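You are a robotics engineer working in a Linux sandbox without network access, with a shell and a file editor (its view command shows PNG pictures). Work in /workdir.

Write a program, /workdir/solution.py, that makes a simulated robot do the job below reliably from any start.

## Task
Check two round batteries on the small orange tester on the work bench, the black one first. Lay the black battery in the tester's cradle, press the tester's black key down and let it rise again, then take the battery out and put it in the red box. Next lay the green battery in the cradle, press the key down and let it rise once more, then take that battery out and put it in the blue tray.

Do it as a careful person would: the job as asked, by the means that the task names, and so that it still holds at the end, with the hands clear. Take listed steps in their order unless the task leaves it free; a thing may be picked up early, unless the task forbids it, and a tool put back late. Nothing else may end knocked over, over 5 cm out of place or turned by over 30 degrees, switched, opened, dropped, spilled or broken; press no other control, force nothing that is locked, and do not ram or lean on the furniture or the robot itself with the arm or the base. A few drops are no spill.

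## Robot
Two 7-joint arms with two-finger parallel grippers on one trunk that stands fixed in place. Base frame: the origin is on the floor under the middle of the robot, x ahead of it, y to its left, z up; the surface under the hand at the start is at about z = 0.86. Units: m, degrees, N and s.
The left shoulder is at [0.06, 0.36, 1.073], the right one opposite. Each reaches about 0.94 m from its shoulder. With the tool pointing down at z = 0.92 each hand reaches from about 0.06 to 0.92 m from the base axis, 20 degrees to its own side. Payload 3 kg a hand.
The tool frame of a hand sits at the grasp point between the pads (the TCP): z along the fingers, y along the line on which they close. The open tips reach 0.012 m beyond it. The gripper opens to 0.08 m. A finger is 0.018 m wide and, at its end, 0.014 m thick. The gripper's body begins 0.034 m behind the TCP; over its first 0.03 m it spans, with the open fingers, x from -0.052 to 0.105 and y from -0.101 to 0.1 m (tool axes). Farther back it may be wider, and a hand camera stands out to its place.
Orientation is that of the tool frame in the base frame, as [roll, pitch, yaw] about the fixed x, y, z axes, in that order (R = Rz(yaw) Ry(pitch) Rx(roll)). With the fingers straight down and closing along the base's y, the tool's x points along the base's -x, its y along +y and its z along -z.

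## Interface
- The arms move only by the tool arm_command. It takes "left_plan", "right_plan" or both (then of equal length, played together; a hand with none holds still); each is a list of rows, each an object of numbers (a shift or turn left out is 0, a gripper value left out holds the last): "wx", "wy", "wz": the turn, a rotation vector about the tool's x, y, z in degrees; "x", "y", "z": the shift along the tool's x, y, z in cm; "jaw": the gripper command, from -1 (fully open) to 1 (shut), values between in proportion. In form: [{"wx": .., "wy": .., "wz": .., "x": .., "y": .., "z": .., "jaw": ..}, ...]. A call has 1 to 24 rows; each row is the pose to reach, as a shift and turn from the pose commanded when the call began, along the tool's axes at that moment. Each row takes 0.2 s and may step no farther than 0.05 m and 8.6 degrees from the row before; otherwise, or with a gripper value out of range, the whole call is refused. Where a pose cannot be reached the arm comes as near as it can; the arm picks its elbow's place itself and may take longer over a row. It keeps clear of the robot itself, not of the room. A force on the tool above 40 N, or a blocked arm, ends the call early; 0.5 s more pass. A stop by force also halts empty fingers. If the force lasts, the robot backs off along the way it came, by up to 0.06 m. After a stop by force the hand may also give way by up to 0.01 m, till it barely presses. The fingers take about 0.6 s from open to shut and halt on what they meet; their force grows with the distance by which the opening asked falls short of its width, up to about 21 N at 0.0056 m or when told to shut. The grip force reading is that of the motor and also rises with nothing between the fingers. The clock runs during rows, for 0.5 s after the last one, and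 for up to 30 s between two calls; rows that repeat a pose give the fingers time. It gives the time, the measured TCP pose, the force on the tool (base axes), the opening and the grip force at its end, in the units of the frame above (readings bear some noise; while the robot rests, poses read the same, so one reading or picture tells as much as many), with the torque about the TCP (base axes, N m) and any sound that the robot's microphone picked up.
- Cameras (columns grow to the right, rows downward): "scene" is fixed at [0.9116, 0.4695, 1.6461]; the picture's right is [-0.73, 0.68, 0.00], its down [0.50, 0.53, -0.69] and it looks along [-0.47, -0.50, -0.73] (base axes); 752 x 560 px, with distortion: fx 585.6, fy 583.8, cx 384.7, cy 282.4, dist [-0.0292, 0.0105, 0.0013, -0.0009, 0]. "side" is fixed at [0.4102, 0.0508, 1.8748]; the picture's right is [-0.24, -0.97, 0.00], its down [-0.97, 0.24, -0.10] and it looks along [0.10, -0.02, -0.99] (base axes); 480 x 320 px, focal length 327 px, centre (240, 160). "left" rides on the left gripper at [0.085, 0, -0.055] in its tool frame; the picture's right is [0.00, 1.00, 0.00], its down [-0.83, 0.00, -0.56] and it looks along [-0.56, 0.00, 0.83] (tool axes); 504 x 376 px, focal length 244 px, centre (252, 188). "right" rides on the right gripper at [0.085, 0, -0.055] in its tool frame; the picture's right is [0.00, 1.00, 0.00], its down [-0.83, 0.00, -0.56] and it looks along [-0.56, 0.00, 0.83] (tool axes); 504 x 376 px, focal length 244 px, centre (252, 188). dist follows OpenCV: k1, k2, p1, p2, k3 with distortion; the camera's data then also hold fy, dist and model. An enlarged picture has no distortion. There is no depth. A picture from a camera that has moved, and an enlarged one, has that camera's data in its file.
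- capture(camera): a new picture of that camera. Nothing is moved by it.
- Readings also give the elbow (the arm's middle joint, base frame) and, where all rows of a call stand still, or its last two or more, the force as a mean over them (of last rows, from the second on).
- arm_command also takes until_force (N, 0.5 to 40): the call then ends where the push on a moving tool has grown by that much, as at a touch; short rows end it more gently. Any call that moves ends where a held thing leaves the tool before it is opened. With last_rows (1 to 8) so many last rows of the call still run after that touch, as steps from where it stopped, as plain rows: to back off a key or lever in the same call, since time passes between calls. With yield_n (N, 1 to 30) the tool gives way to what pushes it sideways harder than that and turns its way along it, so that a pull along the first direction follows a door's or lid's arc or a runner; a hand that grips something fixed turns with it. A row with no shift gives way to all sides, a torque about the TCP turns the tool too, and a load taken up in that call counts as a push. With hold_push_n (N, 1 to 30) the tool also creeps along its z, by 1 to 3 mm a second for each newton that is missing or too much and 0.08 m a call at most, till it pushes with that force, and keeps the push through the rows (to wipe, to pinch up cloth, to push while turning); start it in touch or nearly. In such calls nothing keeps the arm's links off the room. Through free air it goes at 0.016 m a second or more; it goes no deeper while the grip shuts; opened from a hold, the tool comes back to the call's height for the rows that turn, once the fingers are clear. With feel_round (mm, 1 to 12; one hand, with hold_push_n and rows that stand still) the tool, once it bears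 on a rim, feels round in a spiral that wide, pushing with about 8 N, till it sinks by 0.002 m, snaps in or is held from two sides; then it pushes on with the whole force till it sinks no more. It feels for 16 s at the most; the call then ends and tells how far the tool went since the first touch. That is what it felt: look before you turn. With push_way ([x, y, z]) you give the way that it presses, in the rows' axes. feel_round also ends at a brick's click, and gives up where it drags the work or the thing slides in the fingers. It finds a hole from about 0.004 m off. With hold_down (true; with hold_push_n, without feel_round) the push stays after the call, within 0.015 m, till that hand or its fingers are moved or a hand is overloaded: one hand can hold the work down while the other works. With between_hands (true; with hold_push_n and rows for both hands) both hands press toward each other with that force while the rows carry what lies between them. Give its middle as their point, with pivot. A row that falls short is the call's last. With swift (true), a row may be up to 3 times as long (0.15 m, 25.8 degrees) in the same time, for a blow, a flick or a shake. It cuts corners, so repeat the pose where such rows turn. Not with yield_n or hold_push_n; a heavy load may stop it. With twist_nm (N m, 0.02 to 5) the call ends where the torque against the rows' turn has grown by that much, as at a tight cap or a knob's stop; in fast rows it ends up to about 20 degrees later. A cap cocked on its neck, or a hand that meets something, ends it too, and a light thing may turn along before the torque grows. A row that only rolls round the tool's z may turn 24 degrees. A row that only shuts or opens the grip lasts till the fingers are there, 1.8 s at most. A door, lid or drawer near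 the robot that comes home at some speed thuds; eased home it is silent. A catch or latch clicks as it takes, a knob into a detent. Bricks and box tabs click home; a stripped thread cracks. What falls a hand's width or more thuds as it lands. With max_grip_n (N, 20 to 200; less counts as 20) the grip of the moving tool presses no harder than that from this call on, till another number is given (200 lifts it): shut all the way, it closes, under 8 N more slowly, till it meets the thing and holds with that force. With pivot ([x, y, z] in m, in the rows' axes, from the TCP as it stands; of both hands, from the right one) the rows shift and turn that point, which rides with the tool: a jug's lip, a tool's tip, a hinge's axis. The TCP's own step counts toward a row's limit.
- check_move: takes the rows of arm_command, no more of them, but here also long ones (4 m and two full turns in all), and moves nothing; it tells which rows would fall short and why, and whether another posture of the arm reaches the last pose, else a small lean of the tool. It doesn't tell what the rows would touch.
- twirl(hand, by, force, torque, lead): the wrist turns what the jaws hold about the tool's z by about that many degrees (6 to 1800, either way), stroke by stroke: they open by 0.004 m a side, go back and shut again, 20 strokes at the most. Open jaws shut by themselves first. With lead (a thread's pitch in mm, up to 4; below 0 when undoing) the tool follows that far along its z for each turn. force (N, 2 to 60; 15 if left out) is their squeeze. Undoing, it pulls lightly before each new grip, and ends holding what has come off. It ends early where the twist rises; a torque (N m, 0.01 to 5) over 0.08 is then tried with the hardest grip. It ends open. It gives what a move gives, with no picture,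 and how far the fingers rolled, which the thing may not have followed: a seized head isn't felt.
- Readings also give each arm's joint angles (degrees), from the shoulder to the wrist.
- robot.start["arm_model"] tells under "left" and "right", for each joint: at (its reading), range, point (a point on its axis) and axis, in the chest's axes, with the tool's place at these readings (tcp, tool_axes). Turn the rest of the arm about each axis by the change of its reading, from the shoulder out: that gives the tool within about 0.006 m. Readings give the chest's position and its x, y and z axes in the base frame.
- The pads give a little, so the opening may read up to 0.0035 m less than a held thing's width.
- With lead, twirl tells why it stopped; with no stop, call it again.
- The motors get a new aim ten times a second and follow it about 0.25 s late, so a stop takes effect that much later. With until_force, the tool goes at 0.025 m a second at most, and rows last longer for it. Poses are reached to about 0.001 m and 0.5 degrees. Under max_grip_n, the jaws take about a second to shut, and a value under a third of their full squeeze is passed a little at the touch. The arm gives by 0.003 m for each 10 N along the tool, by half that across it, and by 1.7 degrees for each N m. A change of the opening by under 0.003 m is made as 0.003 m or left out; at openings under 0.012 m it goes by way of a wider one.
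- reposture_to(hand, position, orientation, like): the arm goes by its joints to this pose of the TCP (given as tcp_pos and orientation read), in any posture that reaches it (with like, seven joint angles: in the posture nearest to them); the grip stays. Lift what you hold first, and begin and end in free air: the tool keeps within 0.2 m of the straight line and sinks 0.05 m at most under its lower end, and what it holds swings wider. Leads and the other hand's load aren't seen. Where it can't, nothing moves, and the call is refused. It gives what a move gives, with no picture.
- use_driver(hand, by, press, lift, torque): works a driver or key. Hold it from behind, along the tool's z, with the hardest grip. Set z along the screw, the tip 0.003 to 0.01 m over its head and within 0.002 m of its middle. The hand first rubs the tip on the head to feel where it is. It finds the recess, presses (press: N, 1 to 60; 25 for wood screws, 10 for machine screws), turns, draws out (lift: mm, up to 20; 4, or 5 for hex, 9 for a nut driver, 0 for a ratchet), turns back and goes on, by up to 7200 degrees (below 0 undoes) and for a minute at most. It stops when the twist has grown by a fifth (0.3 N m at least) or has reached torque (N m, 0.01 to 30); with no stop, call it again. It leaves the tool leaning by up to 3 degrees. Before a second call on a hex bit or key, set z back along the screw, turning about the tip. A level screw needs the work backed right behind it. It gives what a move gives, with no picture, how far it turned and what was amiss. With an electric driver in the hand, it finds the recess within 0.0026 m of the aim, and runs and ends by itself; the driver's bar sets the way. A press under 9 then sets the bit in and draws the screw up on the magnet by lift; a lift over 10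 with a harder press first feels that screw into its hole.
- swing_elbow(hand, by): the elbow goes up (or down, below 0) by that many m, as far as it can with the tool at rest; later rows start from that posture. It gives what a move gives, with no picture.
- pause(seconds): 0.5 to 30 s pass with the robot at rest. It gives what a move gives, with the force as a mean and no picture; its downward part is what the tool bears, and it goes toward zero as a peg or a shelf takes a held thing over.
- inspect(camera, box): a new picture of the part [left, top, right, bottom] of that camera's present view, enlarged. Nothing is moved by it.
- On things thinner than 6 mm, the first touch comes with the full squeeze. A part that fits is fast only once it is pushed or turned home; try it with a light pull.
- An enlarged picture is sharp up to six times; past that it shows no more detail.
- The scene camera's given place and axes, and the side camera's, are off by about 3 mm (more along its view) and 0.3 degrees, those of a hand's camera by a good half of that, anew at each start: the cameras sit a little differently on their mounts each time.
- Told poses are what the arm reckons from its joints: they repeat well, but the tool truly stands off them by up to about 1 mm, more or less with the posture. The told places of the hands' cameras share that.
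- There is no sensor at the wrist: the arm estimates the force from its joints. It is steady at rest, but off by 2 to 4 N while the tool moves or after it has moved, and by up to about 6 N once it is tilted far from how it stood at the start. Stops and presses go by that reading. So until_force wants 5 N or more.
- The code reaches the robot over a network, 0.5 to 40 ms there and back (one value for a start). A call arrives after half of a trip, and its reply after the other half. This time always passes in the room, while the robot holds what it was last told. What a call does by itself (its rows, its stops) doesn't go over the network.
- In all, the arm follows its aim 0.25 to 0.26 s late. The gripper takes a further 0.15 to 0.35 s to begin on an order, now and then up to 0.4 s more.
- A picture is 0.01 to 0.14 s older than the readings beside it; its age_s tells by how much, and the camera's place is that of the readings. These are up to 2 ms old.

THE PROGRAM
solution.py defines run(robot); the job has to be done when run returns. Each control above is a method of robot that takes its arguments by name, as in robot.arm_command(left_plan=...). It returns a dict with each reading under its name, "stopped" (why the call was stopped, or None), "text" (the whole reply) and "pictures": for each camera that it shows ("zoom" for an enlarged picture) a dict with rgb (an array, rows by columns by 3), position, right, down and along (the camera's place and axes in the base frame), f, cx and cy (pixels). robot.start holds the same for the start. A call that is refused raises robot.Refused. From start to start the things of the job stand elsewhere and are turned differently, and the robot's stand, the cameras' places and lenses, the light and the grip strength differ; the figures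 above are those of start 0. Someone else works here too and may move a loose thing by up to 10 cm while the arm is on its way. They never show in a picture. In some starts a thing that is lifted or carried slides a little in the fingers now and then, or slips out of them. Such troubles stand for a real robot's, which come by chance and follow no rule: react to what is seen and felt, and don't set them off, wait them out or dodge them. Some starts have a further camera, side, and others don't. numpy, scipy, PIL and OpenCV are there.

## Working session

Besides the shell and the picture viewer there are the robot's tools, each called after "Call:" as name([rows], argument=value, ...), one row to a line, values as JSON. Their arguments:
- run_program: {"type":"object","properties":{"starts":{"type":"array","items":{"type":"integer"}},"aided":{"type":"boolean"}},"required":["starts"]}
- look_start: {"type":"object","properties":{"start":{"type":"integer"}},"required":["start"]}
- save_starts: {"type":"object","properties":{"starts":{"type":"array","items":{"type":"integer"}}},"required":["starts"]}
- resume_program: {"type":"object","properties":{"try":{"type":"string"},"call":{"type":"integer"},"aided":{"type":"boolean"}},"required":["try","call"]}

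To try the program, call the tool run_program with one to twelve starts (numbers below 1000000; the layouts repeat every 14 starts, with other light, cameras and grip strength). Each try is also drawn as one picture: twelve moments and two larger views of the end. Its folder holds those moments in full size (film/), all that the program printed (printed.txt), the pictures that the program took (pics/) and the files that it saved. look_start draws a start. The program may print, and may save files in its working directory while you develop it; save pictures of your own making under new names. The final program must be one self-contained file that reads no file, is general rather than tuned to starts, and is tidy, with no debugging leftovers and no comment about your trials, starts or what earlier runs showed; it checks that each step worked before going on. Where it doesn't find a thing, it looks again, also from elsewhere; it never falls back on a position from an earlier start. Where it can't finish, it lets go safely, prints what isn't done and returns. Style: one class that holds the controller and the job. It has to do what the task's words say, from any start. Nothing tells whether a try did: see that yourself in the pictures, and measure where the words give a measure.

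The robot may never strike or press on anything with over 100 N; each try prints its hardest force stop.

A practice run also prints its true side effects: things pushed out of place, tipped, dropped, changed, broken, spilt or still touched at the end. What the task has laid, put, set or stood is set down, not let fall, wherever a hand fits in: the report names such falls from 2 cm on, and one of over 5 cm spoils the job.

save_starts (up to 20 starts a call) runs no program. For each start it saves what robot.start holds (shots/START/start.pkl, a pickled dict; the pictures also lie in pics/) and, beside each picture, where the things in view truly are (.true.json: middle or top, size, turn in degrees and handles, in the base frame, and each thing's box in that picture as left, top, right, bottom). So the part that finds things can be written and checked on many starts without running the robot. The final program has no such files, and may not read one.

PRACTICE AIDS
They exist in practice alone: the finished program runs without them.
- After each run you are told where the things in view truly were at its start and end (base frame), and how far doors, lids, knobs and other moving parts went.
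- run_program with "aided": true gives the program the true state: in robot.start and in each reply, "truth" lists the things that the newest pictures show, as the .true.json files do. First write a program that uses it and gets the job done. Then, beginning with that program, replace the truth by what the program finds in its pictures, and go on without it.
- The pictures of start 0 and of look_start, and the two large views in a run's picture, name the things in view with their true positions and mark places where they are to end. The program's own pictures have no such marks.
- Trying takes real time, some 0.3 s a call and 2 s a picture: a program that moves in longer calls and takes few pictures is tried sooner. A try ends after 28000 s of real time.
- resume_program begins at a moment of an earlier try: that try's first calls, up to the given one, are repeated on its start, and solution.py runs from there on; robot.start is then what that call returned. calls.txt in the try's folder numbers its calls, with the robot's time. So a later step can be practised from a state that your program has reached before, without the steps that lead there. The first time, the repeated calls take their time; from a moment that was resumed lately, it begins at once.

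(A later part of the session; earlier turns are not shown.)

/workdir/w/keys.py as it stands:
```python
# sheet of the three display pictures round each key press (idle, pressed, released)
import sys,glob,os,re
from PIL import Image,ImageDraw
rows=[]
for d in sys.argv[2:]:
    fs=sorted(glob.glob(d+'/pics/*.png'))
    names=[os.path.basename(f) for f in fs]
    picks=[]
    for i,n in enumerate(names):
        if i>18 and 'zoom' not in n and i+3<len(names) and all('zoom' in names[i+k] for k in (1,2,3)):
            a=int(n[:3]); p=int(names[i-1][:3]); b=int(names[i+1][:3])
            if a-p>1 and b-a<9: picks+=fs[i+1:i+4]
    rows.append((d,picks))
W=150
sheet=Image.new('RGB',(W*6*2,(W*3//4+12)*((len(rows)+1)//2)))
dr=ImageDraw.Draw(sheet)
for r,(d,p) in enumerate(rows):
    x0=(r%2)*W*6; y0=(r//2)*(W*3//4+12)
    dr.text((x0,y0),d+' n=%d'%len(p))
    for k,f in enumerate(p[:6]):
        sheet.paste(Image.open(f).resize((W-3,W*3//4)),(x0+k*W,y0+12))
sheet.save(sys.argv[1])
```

Call:
run_program(starts=[126,128,130,131,132,133,134,135,136,137])

```text
start 126: the program ran to its end; ended at 264 s after 161 calls; force stops 0; side effects: none; picture: runs/038_start126/film.png
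truly, at the start (base frame, m): battery middle [0.586, 0.117, 0.867], turned -86.0 degrees; battery tester cradle top [0.765, 0.058, 0.882], turned -98.0 degrees; battery test button middle [0.765, 0.018, 0.888], slid to -0.0 (shut 0.0, open 0.003); spent battery box middle [0.448, -0.089, 0.882], turned -101.0 degrees; rechargeable battery middle [0.433, 0.259, 0.867], turned 4.0 degrees; battery tray top [0.67, 0.2, 0.863], turned -90.0 degrees; rechargeable battery middle [0.67, 0.245, 0.87], turned -174.0 degrees; toothbrush middle [0.63, 0.402, 0.867], turned 94.0 degrees; rechargeable battery middle [0.67, 0.2, 0.87], turned -177.0 degrees; battery tray middle [0.67, 0.2, 0.868], turned -90.0 degrees; baby soother middle [0.71, 0.335, 0.878], turned 110.0 degrees; uv steriliser start button middle [0.797, 0.325, 0.934], slid to -0.0 (shut 0.0, open 0.003); soap scrap middle [0.66, -0.29, 0.868], turned 98.0 degrees; print button middle [0.8, -0.168, 0.919], slid to -0.0 (shut 0.0, open 0.003); label word dial middle [0.808, -0.104, 0.927], turned to -0.0 degrees (shut -60.0, open 60.0); soap scrap middle [0.66, -0.34, 0.868], turned 90.0 degrees
truly, at the end (base frame, m): battery middle [0.447, -0.088, 0.87], turned -42.0 degrees; battery tester cradle top [0.764, 0.057, 0.882], turned -98.0 degrees; battery test button middle [0.765, 0.017, 0.888], slid to -0.0 (shut 0.0, open 0.003); spent battery box middle [0.448, -0.089, 0.882], turned -101.0 degrees; rechargeable battery middle [0.67, 0.158, 0.87], turned -60.0 degrees; battery tray top [0.67, 0.2, 0.863], turned -90.0 degrees; reading glasses middle [0.65, 0.6, 0.868], turned 98.0 degrees; torch switch middle [0.691, -0.661, 0.904], slid to -0.0 (shut 0.0, open 0.012); torch crank middle [0.69,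 -0.726, 0.917], turned to 0.0 degrees (shut 0.0, open 360.0); toothbrush middle [0.63, 0.402, 0.867], turned 94.0 degrees; nine-volt battery middle [0.65, 0.76, 0.868], turned -100.0 degrees
truly, parts that move: battery test button slides from 0 (shut) to 3 (open) mm: -0 at the start, -0 to 3 on the way, -0 at the end; uv steriliser start button slides from 0 (shut) to 3 (open) mm: -0 at the start, -0 to -0 on the way, -0 at the end; print button slides from 0 (shut) to 3 (open) mm: -0 at the start, -0 to -0 on the way, -0 at the end; label word dial turns from -60 (shut) to 60 (open) degrees: -0 at the start, -0 to -0 on the way, -0 at the end; uv steriliser lid turns from 0 (shut) to 105 (open) degrees: -0 at the start, -0 to -0 on the way, -0 at the end; torch switch slides from 0 (shut) to 12 (open) mm: -0 at the start, -0 to -0 on the way, -0 at the end; torch crank turns from 0 (shut) to 360 (open) degrees: 0 at the start, 0 to 0 on the way, 0 at the end; label printer lid turns from 0 (shut) to 105 (open) degrees: -0 at the start, -0 to -0 on the way, -0 at the end
Both batteries are checked and put away.

start 128: the program ran to its end; ended at 265 s after 160 calls; force stops 0; side effects: none; picture: runs/038_start128/film.png
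truly, at the start (base frame, m): battery middle [0.557, 0.113, 0.867], turned 116.0 degrees; battery tester cradle top [0.765, -0.042, 0.882], turned -98.0 degrees; battery test button middle [0.765, -0.082, 0.888], slid to -0.0 (shut 0.0, open 0.003); spent battery box middle [0.589, -0.138, 0.882], turned -34.0 degrees; rechargeable battery middle [0.457, 0.088, 0.867], turned 127.0 degrees; battery tray top [0.67, 0.1, 0.863], turned -90.0 degrees; label word dial middle [0.808, -0.204, 0.927], turned to -0.0 degrees (shut -60.0, open 60.0); print button middle [0.8, -0.268, 0.919], slid to -0.0 (shut 0.0, open 0.003); soap scrap middle [0.66, -0.39, 0.868], turned 98.0 degrees; battery tester middle [0.75, -0.06, 0.875], turned -98.0 degrees; soap scrap middle [0.66, -0.44, 0.868], turned 90.0 degrees; label printer middle [0.86, -0.217, 0.889], turned -90.0 degrees; soap scrap dish middle [0.66, -0.44, 0.867], turned -87.0 degrees; tape cassette middle [0.77, -0.385, 0.87], turned -90.0 degrees; rechargeable battery middle [0.67, 0.145, 0.87], turned -174.0 degrees; rechargeable battery middle [0.67, 0.1, 0.87], turned -177.0 degrees
truly, at the end (base frame, m): battery middle [0.587, -0.137, 0.87], turned 87.0 degrees; battery tester cradle top [0.765, -0.041, 0.882], turned -98.0 degrees; battery test button middle [0.765, -0.081, 0.888], slid to -0.0 (shut 0.0, open 0.003); spent battery box middle [0.589, -0.138, 0.882], turned -34.0 degrees; rechargeable battery middle [0.67, 0.067, 0.87], turned 60.0 degrees; battery tray top [0.67, 0.1, 0.863], turned -90.0 degrees; nine-volt battery middle [0.65, 0.66, 0.868], turned -100.0 degrees; reading glasses middle [0.65, 0.5, 0.868], turned 98.0 degrees; soap scrap middle [0.66, -0.49, 0.868], turned 82.0 degrees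; soap scrap middle [0.66, -0.44, 0.868], turned 90.0 degrees; soap scrap dish middle [0.66, -0.44, 0.867], turned -87.0 degrees
truly, parts that move: battery test button slides from 0 (shut) to 3 (open) mm: -0 at the start, -0 to 3 on the way, -0 at the end; label word dial turns from -60 (shut) to 60 (open) degrees: -0 at the start, -0 to -0 on the way, -0 at the end; print button slides from 0 (shut) to 3 (open) mm: -0 at the start, -0 to -0 on the way, -0 at the end; uv steriliser start button slides from 0 (shut) to 3 (open) mm: -0 at the start, -0 to -0 on the way, -0 at the end; uv steriliser lid turns from 0 (shut) to 105 (open) degrees: -0 at the start, -0 to -0 on the way, -0 at the end; bench inner left top drawer slides from 0 (shut) to 347 (open) mm: 0 at the start, 0 to 0 on the way, 0 at the end; ultrasonic cleaner start button slides from 0 (shut) to 3 (open) mm: -0 at the start, -0 to -0 on the way, -0 at the end; bench inner right top drawer slides from 0 (shut) to 347 (open) mm: 0 at the start, 0 to 0 on the way, 0 at the end
Both batteries are checked and put away.

start 130: the program ran to its end; ended at 274 s after 167 calls; force stops 0; side effects: none; picture: runs/038_start130/film.png
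truly, at the start (base frame, m): battery middle [0.489, -0.077, 0.867], turned 153.0 degrees; battery tester cradle top [0.765, 0.008, 0.882], turned -98.0 degrees; battery test button middle [0.765, -0.032, 0.888], slid to -0.0 (shut 0.0, open 0.003); spent battery box middle [0.53, -0.304, 0.882], turned 127.0 degrees; rechargeable battery middle [0.403, 0.069, 0.867], turned 120.0 degrees; battery tray top [0.67, 0.15, 0.863], turned -90.0 degrees; rechargeable battery middle [0.67, 0.195, 0.87], turned -174.0 degrees; rechargeable battery middle [0.67, 0.15, 0.87], turned -177.0 degrees; battery tray middle [0.67, 0.15, 0.868], turned -90.0 degrees; toothbrush middle [0.63, 0.352, 0.867], turned 94.0 degrees; soap scrap middle [0.66, -0.34, 0.868], turned 98.0 degrees; baby soother middle [0.71, 0.285, 0.878], turned 110.0 degrees; soap scrap middle [0.66, -0.39, 0.868], turned 90.0 degrees; soap scrap dish middle [0.66, -0.39, 0.867], turned -87.0 degrees; print button middle [0.8, -0.218, 0.919], slid to -0.0 (shut 0.0, open 0.003); soap scrap middle [0.66, -0.44, 0.868], turned 82.0 degrees
truly, at the end (base frame, m): battery middle [0.53, -0.303, 0.87], turned 51.0 degrees; battery tester cradle top [0.765, 0.008, 0.882], turned -98.0 degrees; battery test button middle [0.765, -0.032, 0.888], slid to -0.0 (shut 0.0, open 0.003); spent battery box middle [0.53, -0.304, 0.882], turned 127.0 degrees; rechargeable battery middle [0.671, 0.109, 0.87], turned 60.0 degrees; battery tray top [0.67, 0.15, 0.863], turned -90.0 degrees; torch switch middle [0.691, -0.711, 0.904], slid to -0.0 (shut 0.0, open 0.012); soap scrap middle [0.66, -0.44, 0.868], turned 82.0 degrees; torch crank middle [0.69, -0.776, 0.917], turned to 0.0 degrees (shut 0.0, open 360.0)
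truly, parts that move: battery test button slides from 0 (shut) to 3 (open) mm: -0 at the start, -0 to 3 on the way, -0 at the end; print button slides from 0 (shut) to 3 (open) mm: -0 at the start, -0 to -0 on the way, -0 at the end; uv steriliser start button slides from 0 (shut) to 3 (open) mm: -0 at the start, -0 to -0 on the way, -0 at the end; torch switch slides from 0 (shut) to 12 (open) mm: -0 at the start, -0 to -0 on the way, -0 at the end; bench inner left top drawer slides from 0 (shut) to 347 (open) mm: 0 at the start, 0 to 0 on the way, 0 at the end; uv steriliser lid turns from 0 (shut) to 105 (open) degrees: -0 at the start, -0 to -0 on the way, -0 at the end; label word dial turns from -60 (shut) to 60 (open) degrees: -0 at the start, -0 to -0 on the way, -0 at the end; label printer lid turns from 0 (shut) to 105 (open) degrees: -0 at the start, -0 to -0 on the way, -0 at the end
Both batteries are checked and put away.

start 131: the program ran to its end; ended at 269 s after 160 calls; force stops 0; side effects: none; picture: runs/038_start131/film.png
truly, at the start (base frame, m): battery middle [0.694, -0.133, 0.867], turned -179.0 degrees; battery tester cradle top [0.765, 0.008, 0.882], turned -98.0 degrees; battery test button middle [0.765, -0.032, 0.888], slid to -0.0 (shut 0.0, open 0.003); spent battery box middle [0.48, -0.072, 0.882], turned 165.0 degrees; rechargeable battery middle [0.445, 0.123, 0.867], turned 55.0 degrees; battery tray top [0.67, 0.15, 0.863], turned -90.0 degrees; rechargeable battery middle [0.67, 0.195, 0.87], turned -174.0 degrees; rechargeable battery middle [0.67, 0.15, 0.87], turned -177.0 degrees; battery tray middle [0.67, 0.15, 0.868], turned -90.0 degrees; uv steriliser start button middle [0.797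, 0.275, 0.934], slid to -0.0 (shut 0.0, open 0.003); baby soother middle [0.71, 0.285, 0.878], turned 110.0 degrees; toothbrush middle [0.63, 0.352, 0.867], turned 94.0 degrees; soap scrap middle [0.66, -0.34, 0.868], turned 98.0 degrees; print button middle [0.8, -0.218, 0.919], slid to -0.0 (shut 0.0, open 0.003); label word dial middle [0.808, -0.154, 0.927], turned to -0.0 degrees (shut -60.0, open 60.0); battery tester middle [0.75, -0.01, 0.875], turned -98.0 degrees
truly, at the end (base frame, m): battery middle [0.48, -0.071, 0.87], turned 45.0 degrees; battery tester cradle top [0.765, 0.008, 0.882], turned -98.0 degrees; battery test button middle [0.765, -0.032, 0.888], slid to -0.0 (shut 0.0, open 0.003); spent battery box middle [0.48, -0.072, 0.882], turned 165.0 degrees; rechargeable battery middle [0.67, 0.11, 0.87], turned 60.0 degrees; battery tray top [0.67, 0.15, 0.863], turned -90.0 degrees; reading glasses middle [0.65, 0.55, 0.868], turned 98.0 degrees; nine-volt battery middle [0.65, 0.71, 0.868], turned -100.0 degrees; torch switch middle [0.691, -0.71, 0.904], slid to -0.0 (shut 0.0, open 0.012); soap scrap middle [0.66, -0.44, 0.868], turned 82.0 degrees; torch crank middle [0.691, -0.776, 0.917], turned to 0.0 degrees (shut 0.0, open 360.0)
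truly, parts that move: battery test button slides from 0 (shut) to 3 (open) mm: -0 at the start, -0 to 3 on the way, -0 at the end; uv steriliser start button slides from 0 (shut) to 3 (open) mm: -0 at the start, -0 to -0 on the way, -0 at the end; print button slides from 0 (shut) to 3 (open) mm: -0 at the start, -0 to -0 on the way, -0 at the end; label word dial turns from -60 (shut) to 60 (open) degrees: -0 at the start, -0 to -0 on the way, -0 at the end; uv steriliser lid turns from 0 (shut) to 105 (open) degrees: -0 at the start, -0 to -0 on the way, -0 at the end; bench inner left top drawer slides from 0 (shut) to 347 (open) mm: 0 at the start, 0 to 0 on the way, 0 at the end; ultrasonic cleaner start button slides from 0 (shut) to 3 (open) mm: -0 at the start, -0 to -0 on the way, -0 at the end; label printer lid turns from 0 (shut) to 105 (open) degrees: -0 at the start, -0 to -0 on the way, -0 at the end
Both batteries are checked and put away.

start 132: the program ran to its end; ended at 250 s after 157 calls; force stops 0; side effects: none; picture: runs/038_start132/film.png
truly, at the start (base frame, m): battery middle [0.482, -0.05, 0.867], turned -129.0 degrees; battery tester cradle top [0.815, 0.058, 0.882], turned -98.0 degrees; battery test button middle [0.815, 0.018, 0.888], slid to -0.0 (shut 0.0, open 0.003); spent battery box middle [0.677, 0.001, 0.882], turned -90.0 degrees; rechargeable battery middle [0.431, 0.065, 0.867], turned -23.0 degrees; battery tray top [0.72, 0.2, 0.863], turned -90.0 degrees; soap scrap middle [0.71, -0.29, 0.868], turned 98.0 degrees; soap scrap middle [0.71, -0.34, 0.868], turned 90.0 degrees; print button middle [0.85, -0.168, 0.919], slid to -0.0 (shut 0.0, open 0.003); soap scrap dish middle [0.71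, -0.34, 0.867], turned -87.0 degrees; label word dial middle [0.858, -0.104, 0.927], turned to -0.0 degrees (shut -60.0, open 60.0); uv steriliser start button middle [0.847, 0.325, 0.934], slid to -0.0 (shut 0.0, open 0.003); soap scrap middle [0.71, -0.39, 0.868], turned 82.0 degrees; tape cassette middle [0.82, -0.285, 0.87], turned -90.0 degrees; rechargeable battery middle [0.72, 0.245, 0.87], turned -174.0 degrees; rechargeable battery middle [0.72, 0.2, 0.87], turned -177.0 degrees
truly, at the end (base frame, m): battery middle [0.676, 0.002, 0.87], turned -30.0 degrees; battery tester cradle top [0.815, 0.058, 0.882], turned -98.0 degrees; battery test button middle [0.815, 0.017, 0.888], slid to -0.0 (shut 0.0, open 0.003); spent battery box middle [0.677, 0.001, 0.882], turned -90.0 degrees; rechargeable battery middle [0.721, 0.164, 0.87], turned -45.0 degrees; battery tray top [0.72, 0.2, 0.863], turned -90.0 degrees; reading glasses middle [0.7, 0.6, 0.868], turned 98.0 degrees
truly, parts that move: battery test button slides from 0 (shut) to 3 (open) mm: -0 at the start, -0 to 3 on the way, -0 at the end; print button slides from 0 (shut) to 3 (open) mm: -0 at the start, -0 to -0 on the way, -0 at the end; label word dial turns from -60 (shut) to 60 (open) degrees: -0 at the start, -0 to -0 on the way, -0 at the end; uv steriliser start button slides from 0 (shut) to 3 (open) mm: -0 at the start, -0 to -0 on the way, -0 at the end; uv steriliser lid turns from 0 (shut) to 105 (open) degrees: -0 at the start, -0 to -0 on the way, -0 at the end; ultrasonic cleaner start button slides from 0 (shut) to 3 (open) mm: -0 at the start, -0 to -0 on the way, -0 at the end; label printer lid turns from 0 (shut) to 105 (open) degrees: -0 at the start, -0 to -0 on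 the way, -0 at the end; press ram slides from 0 (shut) to 80 (open) mm: -0 at the start, -0 to -0 on the way, -0 at the end
Both batteries are checked and put away.

start 133: the program ran to its end; ended at 272 s after 164 calls; force stops 0; side effects: none; picture: runs/038_start133/film.png
truly, at the start (base frame, m): battery middle [0.621, -0.143, 0.867], turned 94.0 degrees; battery tester cradle top [0.765, -0.042, 0.882], turned -98.0 degrees; battery test button middle [0.765, -0.082, 0.888], slid to -0.0 (shut 0.0, open 0.003); spent battery box middle [0.563, -0.245, 0.882], turned -15.0 degrees; rechargeable battery middle [0.373, 0.177, 0.867], turned -112.0 degrees; battery tray top [0.67, 0.1, 0.863], turned -90.0 degrees; uv steriliser start button middle [0.797, 0.225, 0.934], slid to -0.0 (shut 0.0, open 0.003); toothbrush middle [0.63, 0.302, 0.867], turned 94.0 degrees; baby soother middle [0.71, 0.235, 0.878], turned 110.0 degrees; rechargeable battery middle [0.67, 0.145, 0.87], turned -174.0 degrees; rechargeable battery middle [0.67, 0.1, 0.87], turned -177.0 degrees; battery tray middle [0.67, 0.1, 0.868], turned -90.0 degrees; link bracelet middle [0.71, 0.365, 0.865], turned 90.0 degrees; uv steriliser lid middle [0.869, 0.3, 0.939], turned to -0.0 degrees (shut 0.0, open 105.0); ultrasonic cleaner start button middle [0.775, 0.502, 0.98], slid to -0.0 (shut 0.0, open 0.003); uv steriliser box middle [0.856, 0.3, 0.897], turned -90.0 degrees
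truly, at the end (base frame, m): battery middle [0.564, -0.244, 0.87], turned 45.0 degrees; battery tester cradle top [0.765, -0.041, 0.882], turned -98.0 degrees; battery test button middle [0.765, -0.082, 0.888], slid to -0.0 (shut 0.0, open 0.003); spent battery box middle [0.563, -0.245, 0.882], turned -15.0 degrees; rechargeable battery middle [0.67, 0.067, 0.87], turned 60.0 degrees; battery tray top [0.67, 0.1, 0.863], turned -90.0 degrees; reading glasses middle [0.65, 0.5, 0.868], turned 98.0 degrees; soap scrap middle [0.66, -0.49, 0.868], turned 82.0 degrees; soap scrap middle [0.66, -0.44, 0.868], turned 90.0 degrees; soap scrap dish middle [0.66, -0.44, 0.867], turned -87.0 degrees
truly, parts that move: battery test button slides from 0 (shut) to 3 (open) mm: -0 at the start, -0 to 3 on the way, -0 at the end; uv steriliser start button slides from 0 (shut) to 3 (open) mm: -0 at the start, -0 to -0 on the way, -0 at the end; uv steriliser lid turns from 0 (shut) to 105 (open) degrees: -0 at the start, -0 to -0 on the way, -0 at the end; ultrasonic cleaner start button slides from 0 (shut) to 3 (open) mm: -0 at the start, -0 to -0 on the way, -0 at the end; bench inner left top drawer slides from 0 (shut) to 347 (open) mm: 0 at the start, 0 to 0 on the way, 0 at the end; ultrasonic cleaner lid turns from 0 (shut) to 105 (open) degrees: -0 at the start, -0 to -0 on the way, -0 at the end; label word dial turns from -60 (shut) to 60 (open) degrees: -0 at the start, -0 to -0 on the way, -0 at the end; print button slides from 0 (shut) to 3 (open) mm: -0 at the start, -0 to -0 on the way, -0 at the end
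Both batteries are checked and put away.

start 134: the program ran to its end; ended at 265 s after 154 calls; force stops 0; side effects: none; picture: runs/038_start134/film.png
truly, at the start (base frame, m): battery middle [0.46, -0.18, 0.867], turned 118.0 degrees; battery tester cradle top [0.715, 0.008, 0.882], turned -98.0 degrees; battery test button middle [0.715, -0.032, 0.888], slid to -0.0 (shut 0.0, open 0.003); spent battery box middle [0.632, -0.185, 0.882], turned 66.0 degrees; rechargeable battery middle [0.321, 0.046, 0.867], turned 112.0 degrees; battery tray top [0.62, 0.15, 0.863], turned -90.0 degrees; uv steriliser start button middle [0.747, 0.275, 0.934], slid to -0.0 (shut 0.0, open 0.003); soap scrap middle [0.61, -0.34, 0.868], turned 98.0 degrees; print button middle [0.75, -0.218, 0.919], slid to -0.0 (shut 0.0, open 0.003); soap scrap middle [0.61, -0.39, 0.868], turned 90.0 degrees; soap scrap dish middle [0.61, -0.39, 0.867], turned -87.0 degrees; rechargeable battery middle [0.62, 0.15, 0.87], turned -177.0 degrees; rechargeable battery middle [0.62, 0.195, 0.87], turned -174.0 degrees; label word dial middle [0.758, -0.154, 0.927], turned to -0.0 degrees (shut -60.0, open 60.0); tape cassette middle [0.72, -0.335, 0.87], turned -90.0 degrees; soap scrap middle [0.61, -0.44, 0.868], turned 82.0 degrees
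truly, at the end (base frame, m): battery middle [0.632, -0.19, 0.87], turned 6.0 degrees; battery tester cradle top [0.715, 0.008, 0.882], turned -98.0 degrees; battery test button middle [0.715, -0.032, 0.888], slid to -0.0 (shut 0.0, open 0.003); spent battery box middle [0.632, -0.185, 0.882], turned 66.0 degrees; rechargeable battery middle [0.62, 0.116, 0.87], turned 60.0 degrees; battery tray top [0.62, 0.15, 0.863], turned -90.0 degrees; reading glasses middle [0.6, 0.55, 0.868], turned 98.0 degrees; nine-volt battery middle [0.6, 0.71, 0.868], turned -100.0 degrees; torch switch middle [0.641, -0.711, 0.904], slid to -0.0 (shut 0.0, open 0.012); soap scrap middle [0.61, -0.44, 0.868], turned 82.0 degrees; torch crank middle [0.64, -0.776, 0.917], turned to 0.0 degrees (shut 0.0, open 360.0); ultrasonic cleaner start button middle [0.725, 0.552, 0.98], slid to -0.0 (shut 0.0, open 0.003); toothbrush middle [0.58, 0.352, 0.867], turned 94.0 degrees; soap scrap middle [0.61, -0.39, 0.868], turned 90.0 degrees; wind-up torch middle [0.658, -0.743, 0.883], turned -75.0 degrees; soap scrap dish middle [0.61, -0.39, 0.867], turned -87.0 degrees
truly, parts that move: battery test button slides from 0 (shut) to 3 (open) mm: -0 at the start, -0 to 3 on the way, -0 at the end; uv steriliser start button slides from 0 (shut) to 3 (open) mm: -0 at the start, -0 to -0 on the way, -0 at the end; print button slides from 0 (shut) to 3 (open) mm: -0 at the start, -0 to -0 on the way, -0 at the end; label word dial turns from -60 (shut) to 60 (open) degrees: -0 at the start, -0 to -0 on the way, -0 at the end; uv steriliser lid turns from 0 (shut) to 105 (open) degrees: -0 at the start, -0 to -0 on the way, -0 at the end; torch crank turns from 0 (shut) to 360 (open) degrees: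 0 at the start, 0 to 0 on the way, 0 at the end; ultrasonic cleaner start button slides from 0 (shut) to 3 (open) mm: -0 at the start, -0 to -0 on the way, -0 at the end; label printer lid turns from 0 (shut) to 105 (open) degrees: -0 at the start, -0 to -0 on the way, -0 at the end
Both batteries are checked and put away.

start 135: the program ran to its end; ended at 268 s after 162 calls; force stops 0; side effects: none; picture: runs/038_start135/film.png
truly, at the start (base frame, m): battery middle [0.43, -0.164, 0.867], turned 47.0 degrees; battery tester cradle top [0.715, 0.008, 0.882], turned -98.0 degrees; battery test button middle [0.715, -0.032, 0.888], slid to -0.0 (shut 0.0, open 0.003); spent battery box middle [0.584, -0.102, 0.882], turned -89.0 degrees; rechargeable battery middle [0.469, 0.25, 0.867], turned 47.0 degrees; battery tray top [0.62, 0.15, 0.863], turned -90.0 degrees; uv steriliser start button middle [0.747, 0.275, 0.934], slid to -0.0 (shut 0.0, open 0.003); toothbrush middle [0.58, 0.352, 0.867], turned 94.0 degrees; baby soother middle [0.66, 0.285, 0.878], turned 110.0 degrees; link bracelet middle [0.66, 0.415, 0.865], turned 90.0 degrees; rechargeable battery middle [0.62, 0.195, 0.87], turned -174.0 degrees; uv steriliser lid middle [0.82, 0.35, 0.939], turned to -0.0 degrees (shut 0.0, open 105.0); ultrasonic cleaner start button middle [0.725, 0.552, 0.98], slid to -0.0 (shut 0.0, open 0.003); rechargeable battery middle [0.62, 0.15, 0.87], turned -177.0 degrees; battery tray middle [0.62, 0.15, 0.868], turned -90.0 degrees; furred tap aerator middle [0.675, 0.48, 0.866], turned 90.0 degrees
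truly, at the end (base frame, m): battery middle [0.584, -0.102, 0.87], turned 30.0 degrees; battery tester cradle top [0.715, 0.008, 0.882], turned -98.0 degrees; battery test button middle [0.715, -0.032, 0.888], slid to -0.0 (shut 0.0, open 0.003); spent battery box middle [0.584, -0.102, 0.882], turned -89.0 degrees; rechargeable battery middle [0.621, 0.115, 0.87], turned 60.0 degrees; battery tray top [0.62, 0.15, 0.863], turned -90.0 degrees; reading glasses middle [0.6, 0.55, 0.868], turned 98.0 degrees; torch switch middle [0.641, -0.711, 0.904], slid to -0.0 (shut 0.0, open 0.012); soap scrap middle [0.61, -0.44, 0.868], turned 82.0 degrees; torch crank middle [0.64, -0.776, 0.917], turned to 0.0 degrees (shut 0.0, open 360.0); ultrasonic cleaner start button middle [0.725, 0.552, 0.98], slid to -0.0 (shut 0.0, open 0.003); toothbrush middle [0.58, 0.352, 0.867], turned 94.0 degrees; wind-up torch middle [0.658, -0.743, 0.883], turned -75.0 degrees; soap scrap middle [0.61, -0.39, 0.868], turned 90.0 degrees; soap scrap dish middle [0.61, -0.39, 0.867], turned -87.0 degrees; bench far right top drawer middle [0.475, -0.62, 0.706], slid to 0.0 (shut 0.0, open 0.347)
truly, parts that move: battery test button slides from 0 (shut) to 3 (open) mm: -0 at the start, -0 to 3 on the way, -0 at the end; uv steriliser start button slides from 0 (shut) to 3 (open) mm: -0 at the start, -0 to -0 on the way, -0 at the end; uv steriliser lid turns from 0 (shut) to 105 (open) degrees: -0 at the start, -0 to -0 on the way, -0 at the end; ultrasonic cleaner start button slides from 0 (shut) to 3 (open) mm: -0 at the start, -0 to -0 on the way, -0 at the end; label word dial turns from -60 (shut) to 60 (open) degrees: -0 at the start, -0 to -0 on the way, -0 at the end; label printer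 lid turns from 0 (shut) to 105 (open) degrees: -0 at the start, -0 to -0 on the way, -0 at the end; print button slides from 0 (shut) to 3 (open) mm: -0 at the start, -0 to -0 on the way, -0 at the end; press ram slides from 0 (shut) to 80 (open) mm: -0 at the start, -0 to -0 on the way, -0 at the end
Both batteries are checked and put away.

start 136: the program ran to its end; ended at 273 s after 161 calls; force stops 0; side effects: none; picture: runs/038_start136/film.png
truly, at the start (base frame, m): battery middle [0.452, -0.133, 0.867], turned -64.0 degrees; battery tester cradle top [0.765, 0.008, 0.882], turned -98.0 degrees; battery test button middle [0.765, -0.032, 0.888], slid to -0.0 (shut 0.0, open 0.003); spent battery box middle [0.638, -0.214, 0.882], turned -34.0 degrees; rechargeable battery middle [0.535, 0.046, 0.867], turned 65.0 degrees; battery tray top [0.67, 0.15, 0.863], turned -90.0 degrees; rechargeable battery middle [0.67, 0.195, 0.87], turned -174.0 degrees; rechargeable battery middle [0.67, 0.15, 0.87], turned -177.0 degrees; battery tray middle [0.67, 0.15, 0.868], turned -90.0 degrees; uv steriliser start button middle [0.797, 0.275, 0.934], slid to -0.0 (shut 0.0, open 0.003); baby soother middle [0.71, 0.285, 0.878], turned 110.0 degrees; toothbrush middle [0.63, 0.352, 0.867], turned 94.0 degrees; link bracelet middle [0.71, 0.415, 0.865], turned 90.0 degrees; uv steriliser lid middle [0.869, 0.35, 0.939], turned to -0.0 degrees (shut 0.0, open 105.0); battery charger middle [0.85, 0.135, 0.876], turned -90.0 degrees; uv steriliser box middle [0.856, 0.35, 0.897], turned -90.0 degrees
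truly, at the end (base frame, m): battery middle [0.639, -0.213, 0.87], turned 56.0 degrees; battery tester cradle top [0.765, 0.008, 0.882], turned -98.0 degrees; battery test button middle [0.765, -0.032, 0.888], slid to -0.0 (shut 0.0, open 0.003); spent battery box middle [0.638, -0.214, 0.882], turned -34.0 degrees; rechargeable battery middle [0.671, 0.11, 0.87], turned 60.0 degrees; battery tray top [0.67, 0.15, 0.863], turned -90.0 degrees; reading glasses middle [0.65, 0.55, 0.868], turned 98.0 degrees; torch switch middle [0.691, -0.71, 0.904], slid to -0.0 (shut 0.0, open 0.012); soap scrap middle [0.66, -0.44, 0.868], turned 82.0 degrees; torch crank middle [0.691, -0.776, 0.917], turned to 0.0 degrees (shut 0.0, open 360.0)
truly, parts that move: battery test button slides from 0 (shut) to 3 (open) mm: -0 at the start, -0 to 3 on the way, -0 at the end; uv steriliser start button slides from 0 (shut) to 3 (open) mm: -0 at the start, -0 to -0 on the way, -0 at the end; uv steriliser lid turns from 0 (shut) to 105 (open) degrees: -0 at the start, -0 to -0 on the way, -0 at the end; torch switch slides from 0 (shut) to 12 (open) mm: -0 at the start, -0 to -0 on the way, -0 at the end; bench inner left top drawer slides from 0 (shut) to 347 (open) mm: 0 at the start, 0 to 0 on the way, 0 at the end; ultrasonic cleaner start button slides from 0 (shut) to 3 (open) mm: -0 at the start, -0 to -0 on the way, -0 at the end; label word dial turns from -60 (shut) to 60 (open) degrees: -0 at the start, -0 to -0 on the way, -0 at the end; print button slides from 0 (shut) to 3 (open) mm: -0 at the start, -0 to -0 on the way, -0 at the end
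Both batteries are checked and put away.

start 137: the program ran to its end; ended at 272 s after 157 calls; force stops 0; side effects: none; picture: runs/038_start137/film.png
truly, at the start (base frame, m): battery middle [0.681, -0.197, 0.867], turned -134.0 degrees; battery tester cradle top [0.765, 0.008, 0.882], turned -98.0 degrees; battery test button middle [0.765, -0.032, 0.888], slid to -0.0 (shut 0.0, open 0.003); spent battery box middle [0.475, -0.286, 0.882], turned -25.0 degrees; rechargeable battery middle [0.432, 0.131, 0.867], turned 49.0 degrees; battery tray top [0.67, 0.15, 0.863], turned -90.0 degrees; uv steriliser start button middle [0.797, 0.275, 0.934], slid to -0.0 (shut 0.0, open 0.003); rechargeable battery middle [0.67, 0.195, 0.87], turned -174.0 degrees; rechargeable battery middle [0.67, 0.15, 0.87], turned -177.0 degrees; baby soother middle [0.71, 0.285, 0.878], turned 110.0 degrees; battery tray middle [0.67, 0.15, 0.868], turned -90.0 degrees; toothbrush middle [0.63, 0.352, 0.867], turned 94.0 degrees; uv steriliser lid middle [0.87, 0.35, 0.939], turned to -0.0 degrees (shut 0.0, open 105.0); link bracelet middle [0.71, 0.415, 0.865], turned 90.0 degrees; uv steriliser box middle [0.856, 0.35, 0.897], turned -90.0 degrees; battery charger middle [0.85, 0.135, 0.876], turned -90.0 degrees
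truly, at the end (base frame, m): battery middle [0.475, -0.286, 0.87], turned 95.0 degrees; battery tester cradle top [0.765, 0.008, 0.882], turned -98.0 degrees; battery test button middle [0.765, -0.032, 0.888], slid to -0.0 (shut 0.0, open 0.003); spent battery box middle [0.475, -0.286, 0.882], turned -25.0 degrees; rechargeable battery middle [0.67, 0.11, 0.87], turned 60.0 degrees; battery tray top [0.67, 0.15, 0.863], turned -90.0 degrees; reading glasses middle [0.65, 0.55, 0.868], turned 98.0 degrees; nine-volt battery middle [0.65, 0.71, 0.868], turned -100.0 degrees; torch switch middle [0.691, -0.711, 0.904], slid to -0.0 (shut 0.0, open 0.012); soap scrap middle [0.66, -0.44, 0.868], turned 82.0 degrees; torch crank middle [0.69, -0.776, 0.917], turned to 0.0 degrees (shut 0.0, open 360.0)
truly, parts that move: battery test button slides from 0 (shut) to 3 (open) mm: -0 at the start, -0 to 3 on the way, -0 at the end; uv steriliser start button slides from 0 (shut) to 3 (open) mm: -0 at the start, -0 to -0 on the way, -0 at the end; uv steriliser lid turns from 0 (shut) to 105 (open) degrees: -0 at the start, -0 to -0 on the way, -0 at the end; bench inner left top drawer slides from 0 (shut) to 347 (open) mm: 0 at the start, 0 to 0 on the way, 0 at the end; ultrasonic cleaner start button slides from 0 (shut) to 3 (open) mm: -0 at the start, -0 to -0 on the way, -0 at the end; label word dial turns from -60 (shut) to 60 (open) degrees: -0 at the start, -0 to -0 on the way, -0 at the end; print button slides from 0 (shut) to 3 (open) mm: -0 at the start, -0 to -0 on the way, -0 at the end; label printer lid turns from 0 (shut) to 105 (open) degrees: -0 at the start, -0 to -0 on the way, -0 at the end
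Both batteries are checked and put away.
```

```bash
cd /workdir; cmp solution.py runs/038_start137/solution.py && cmp solution.py runs/037_start127/solution.py && echo same; cat runs/037_*/printed.txt runs/038_*/printed.txt | sort | uniq -c
sed -i 's/if a-p>1 and b-a<9:/if a>45 and a-p>1 and b-a<9:/; s/^W=150/W=120/' w/keys.py; python w/keys.py w/keys2.png runs/037_* runs/038_*
```

```text
same
     16 Both batteries are checked and put away.
```

View /workdir/w/keys2.png

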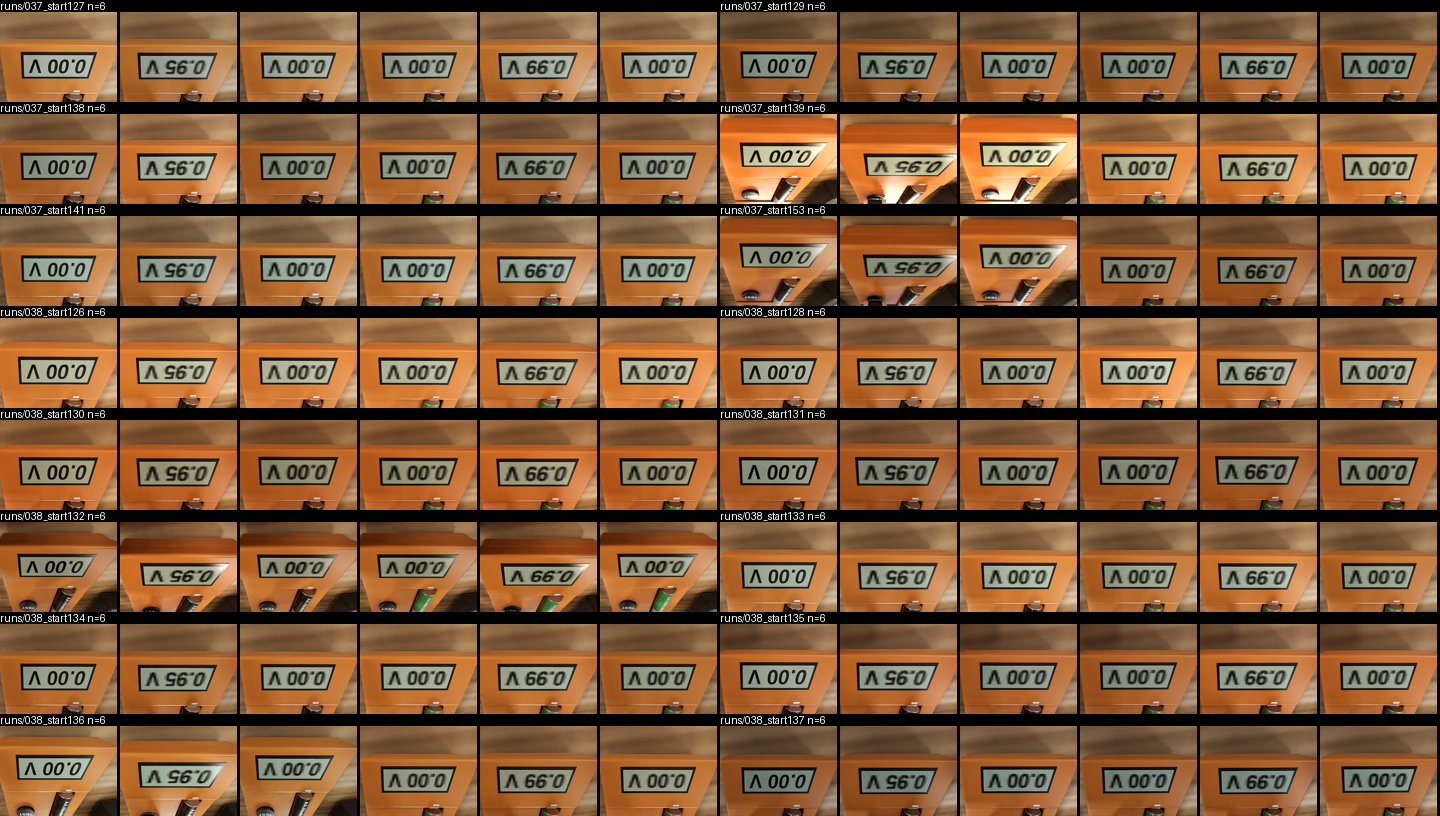

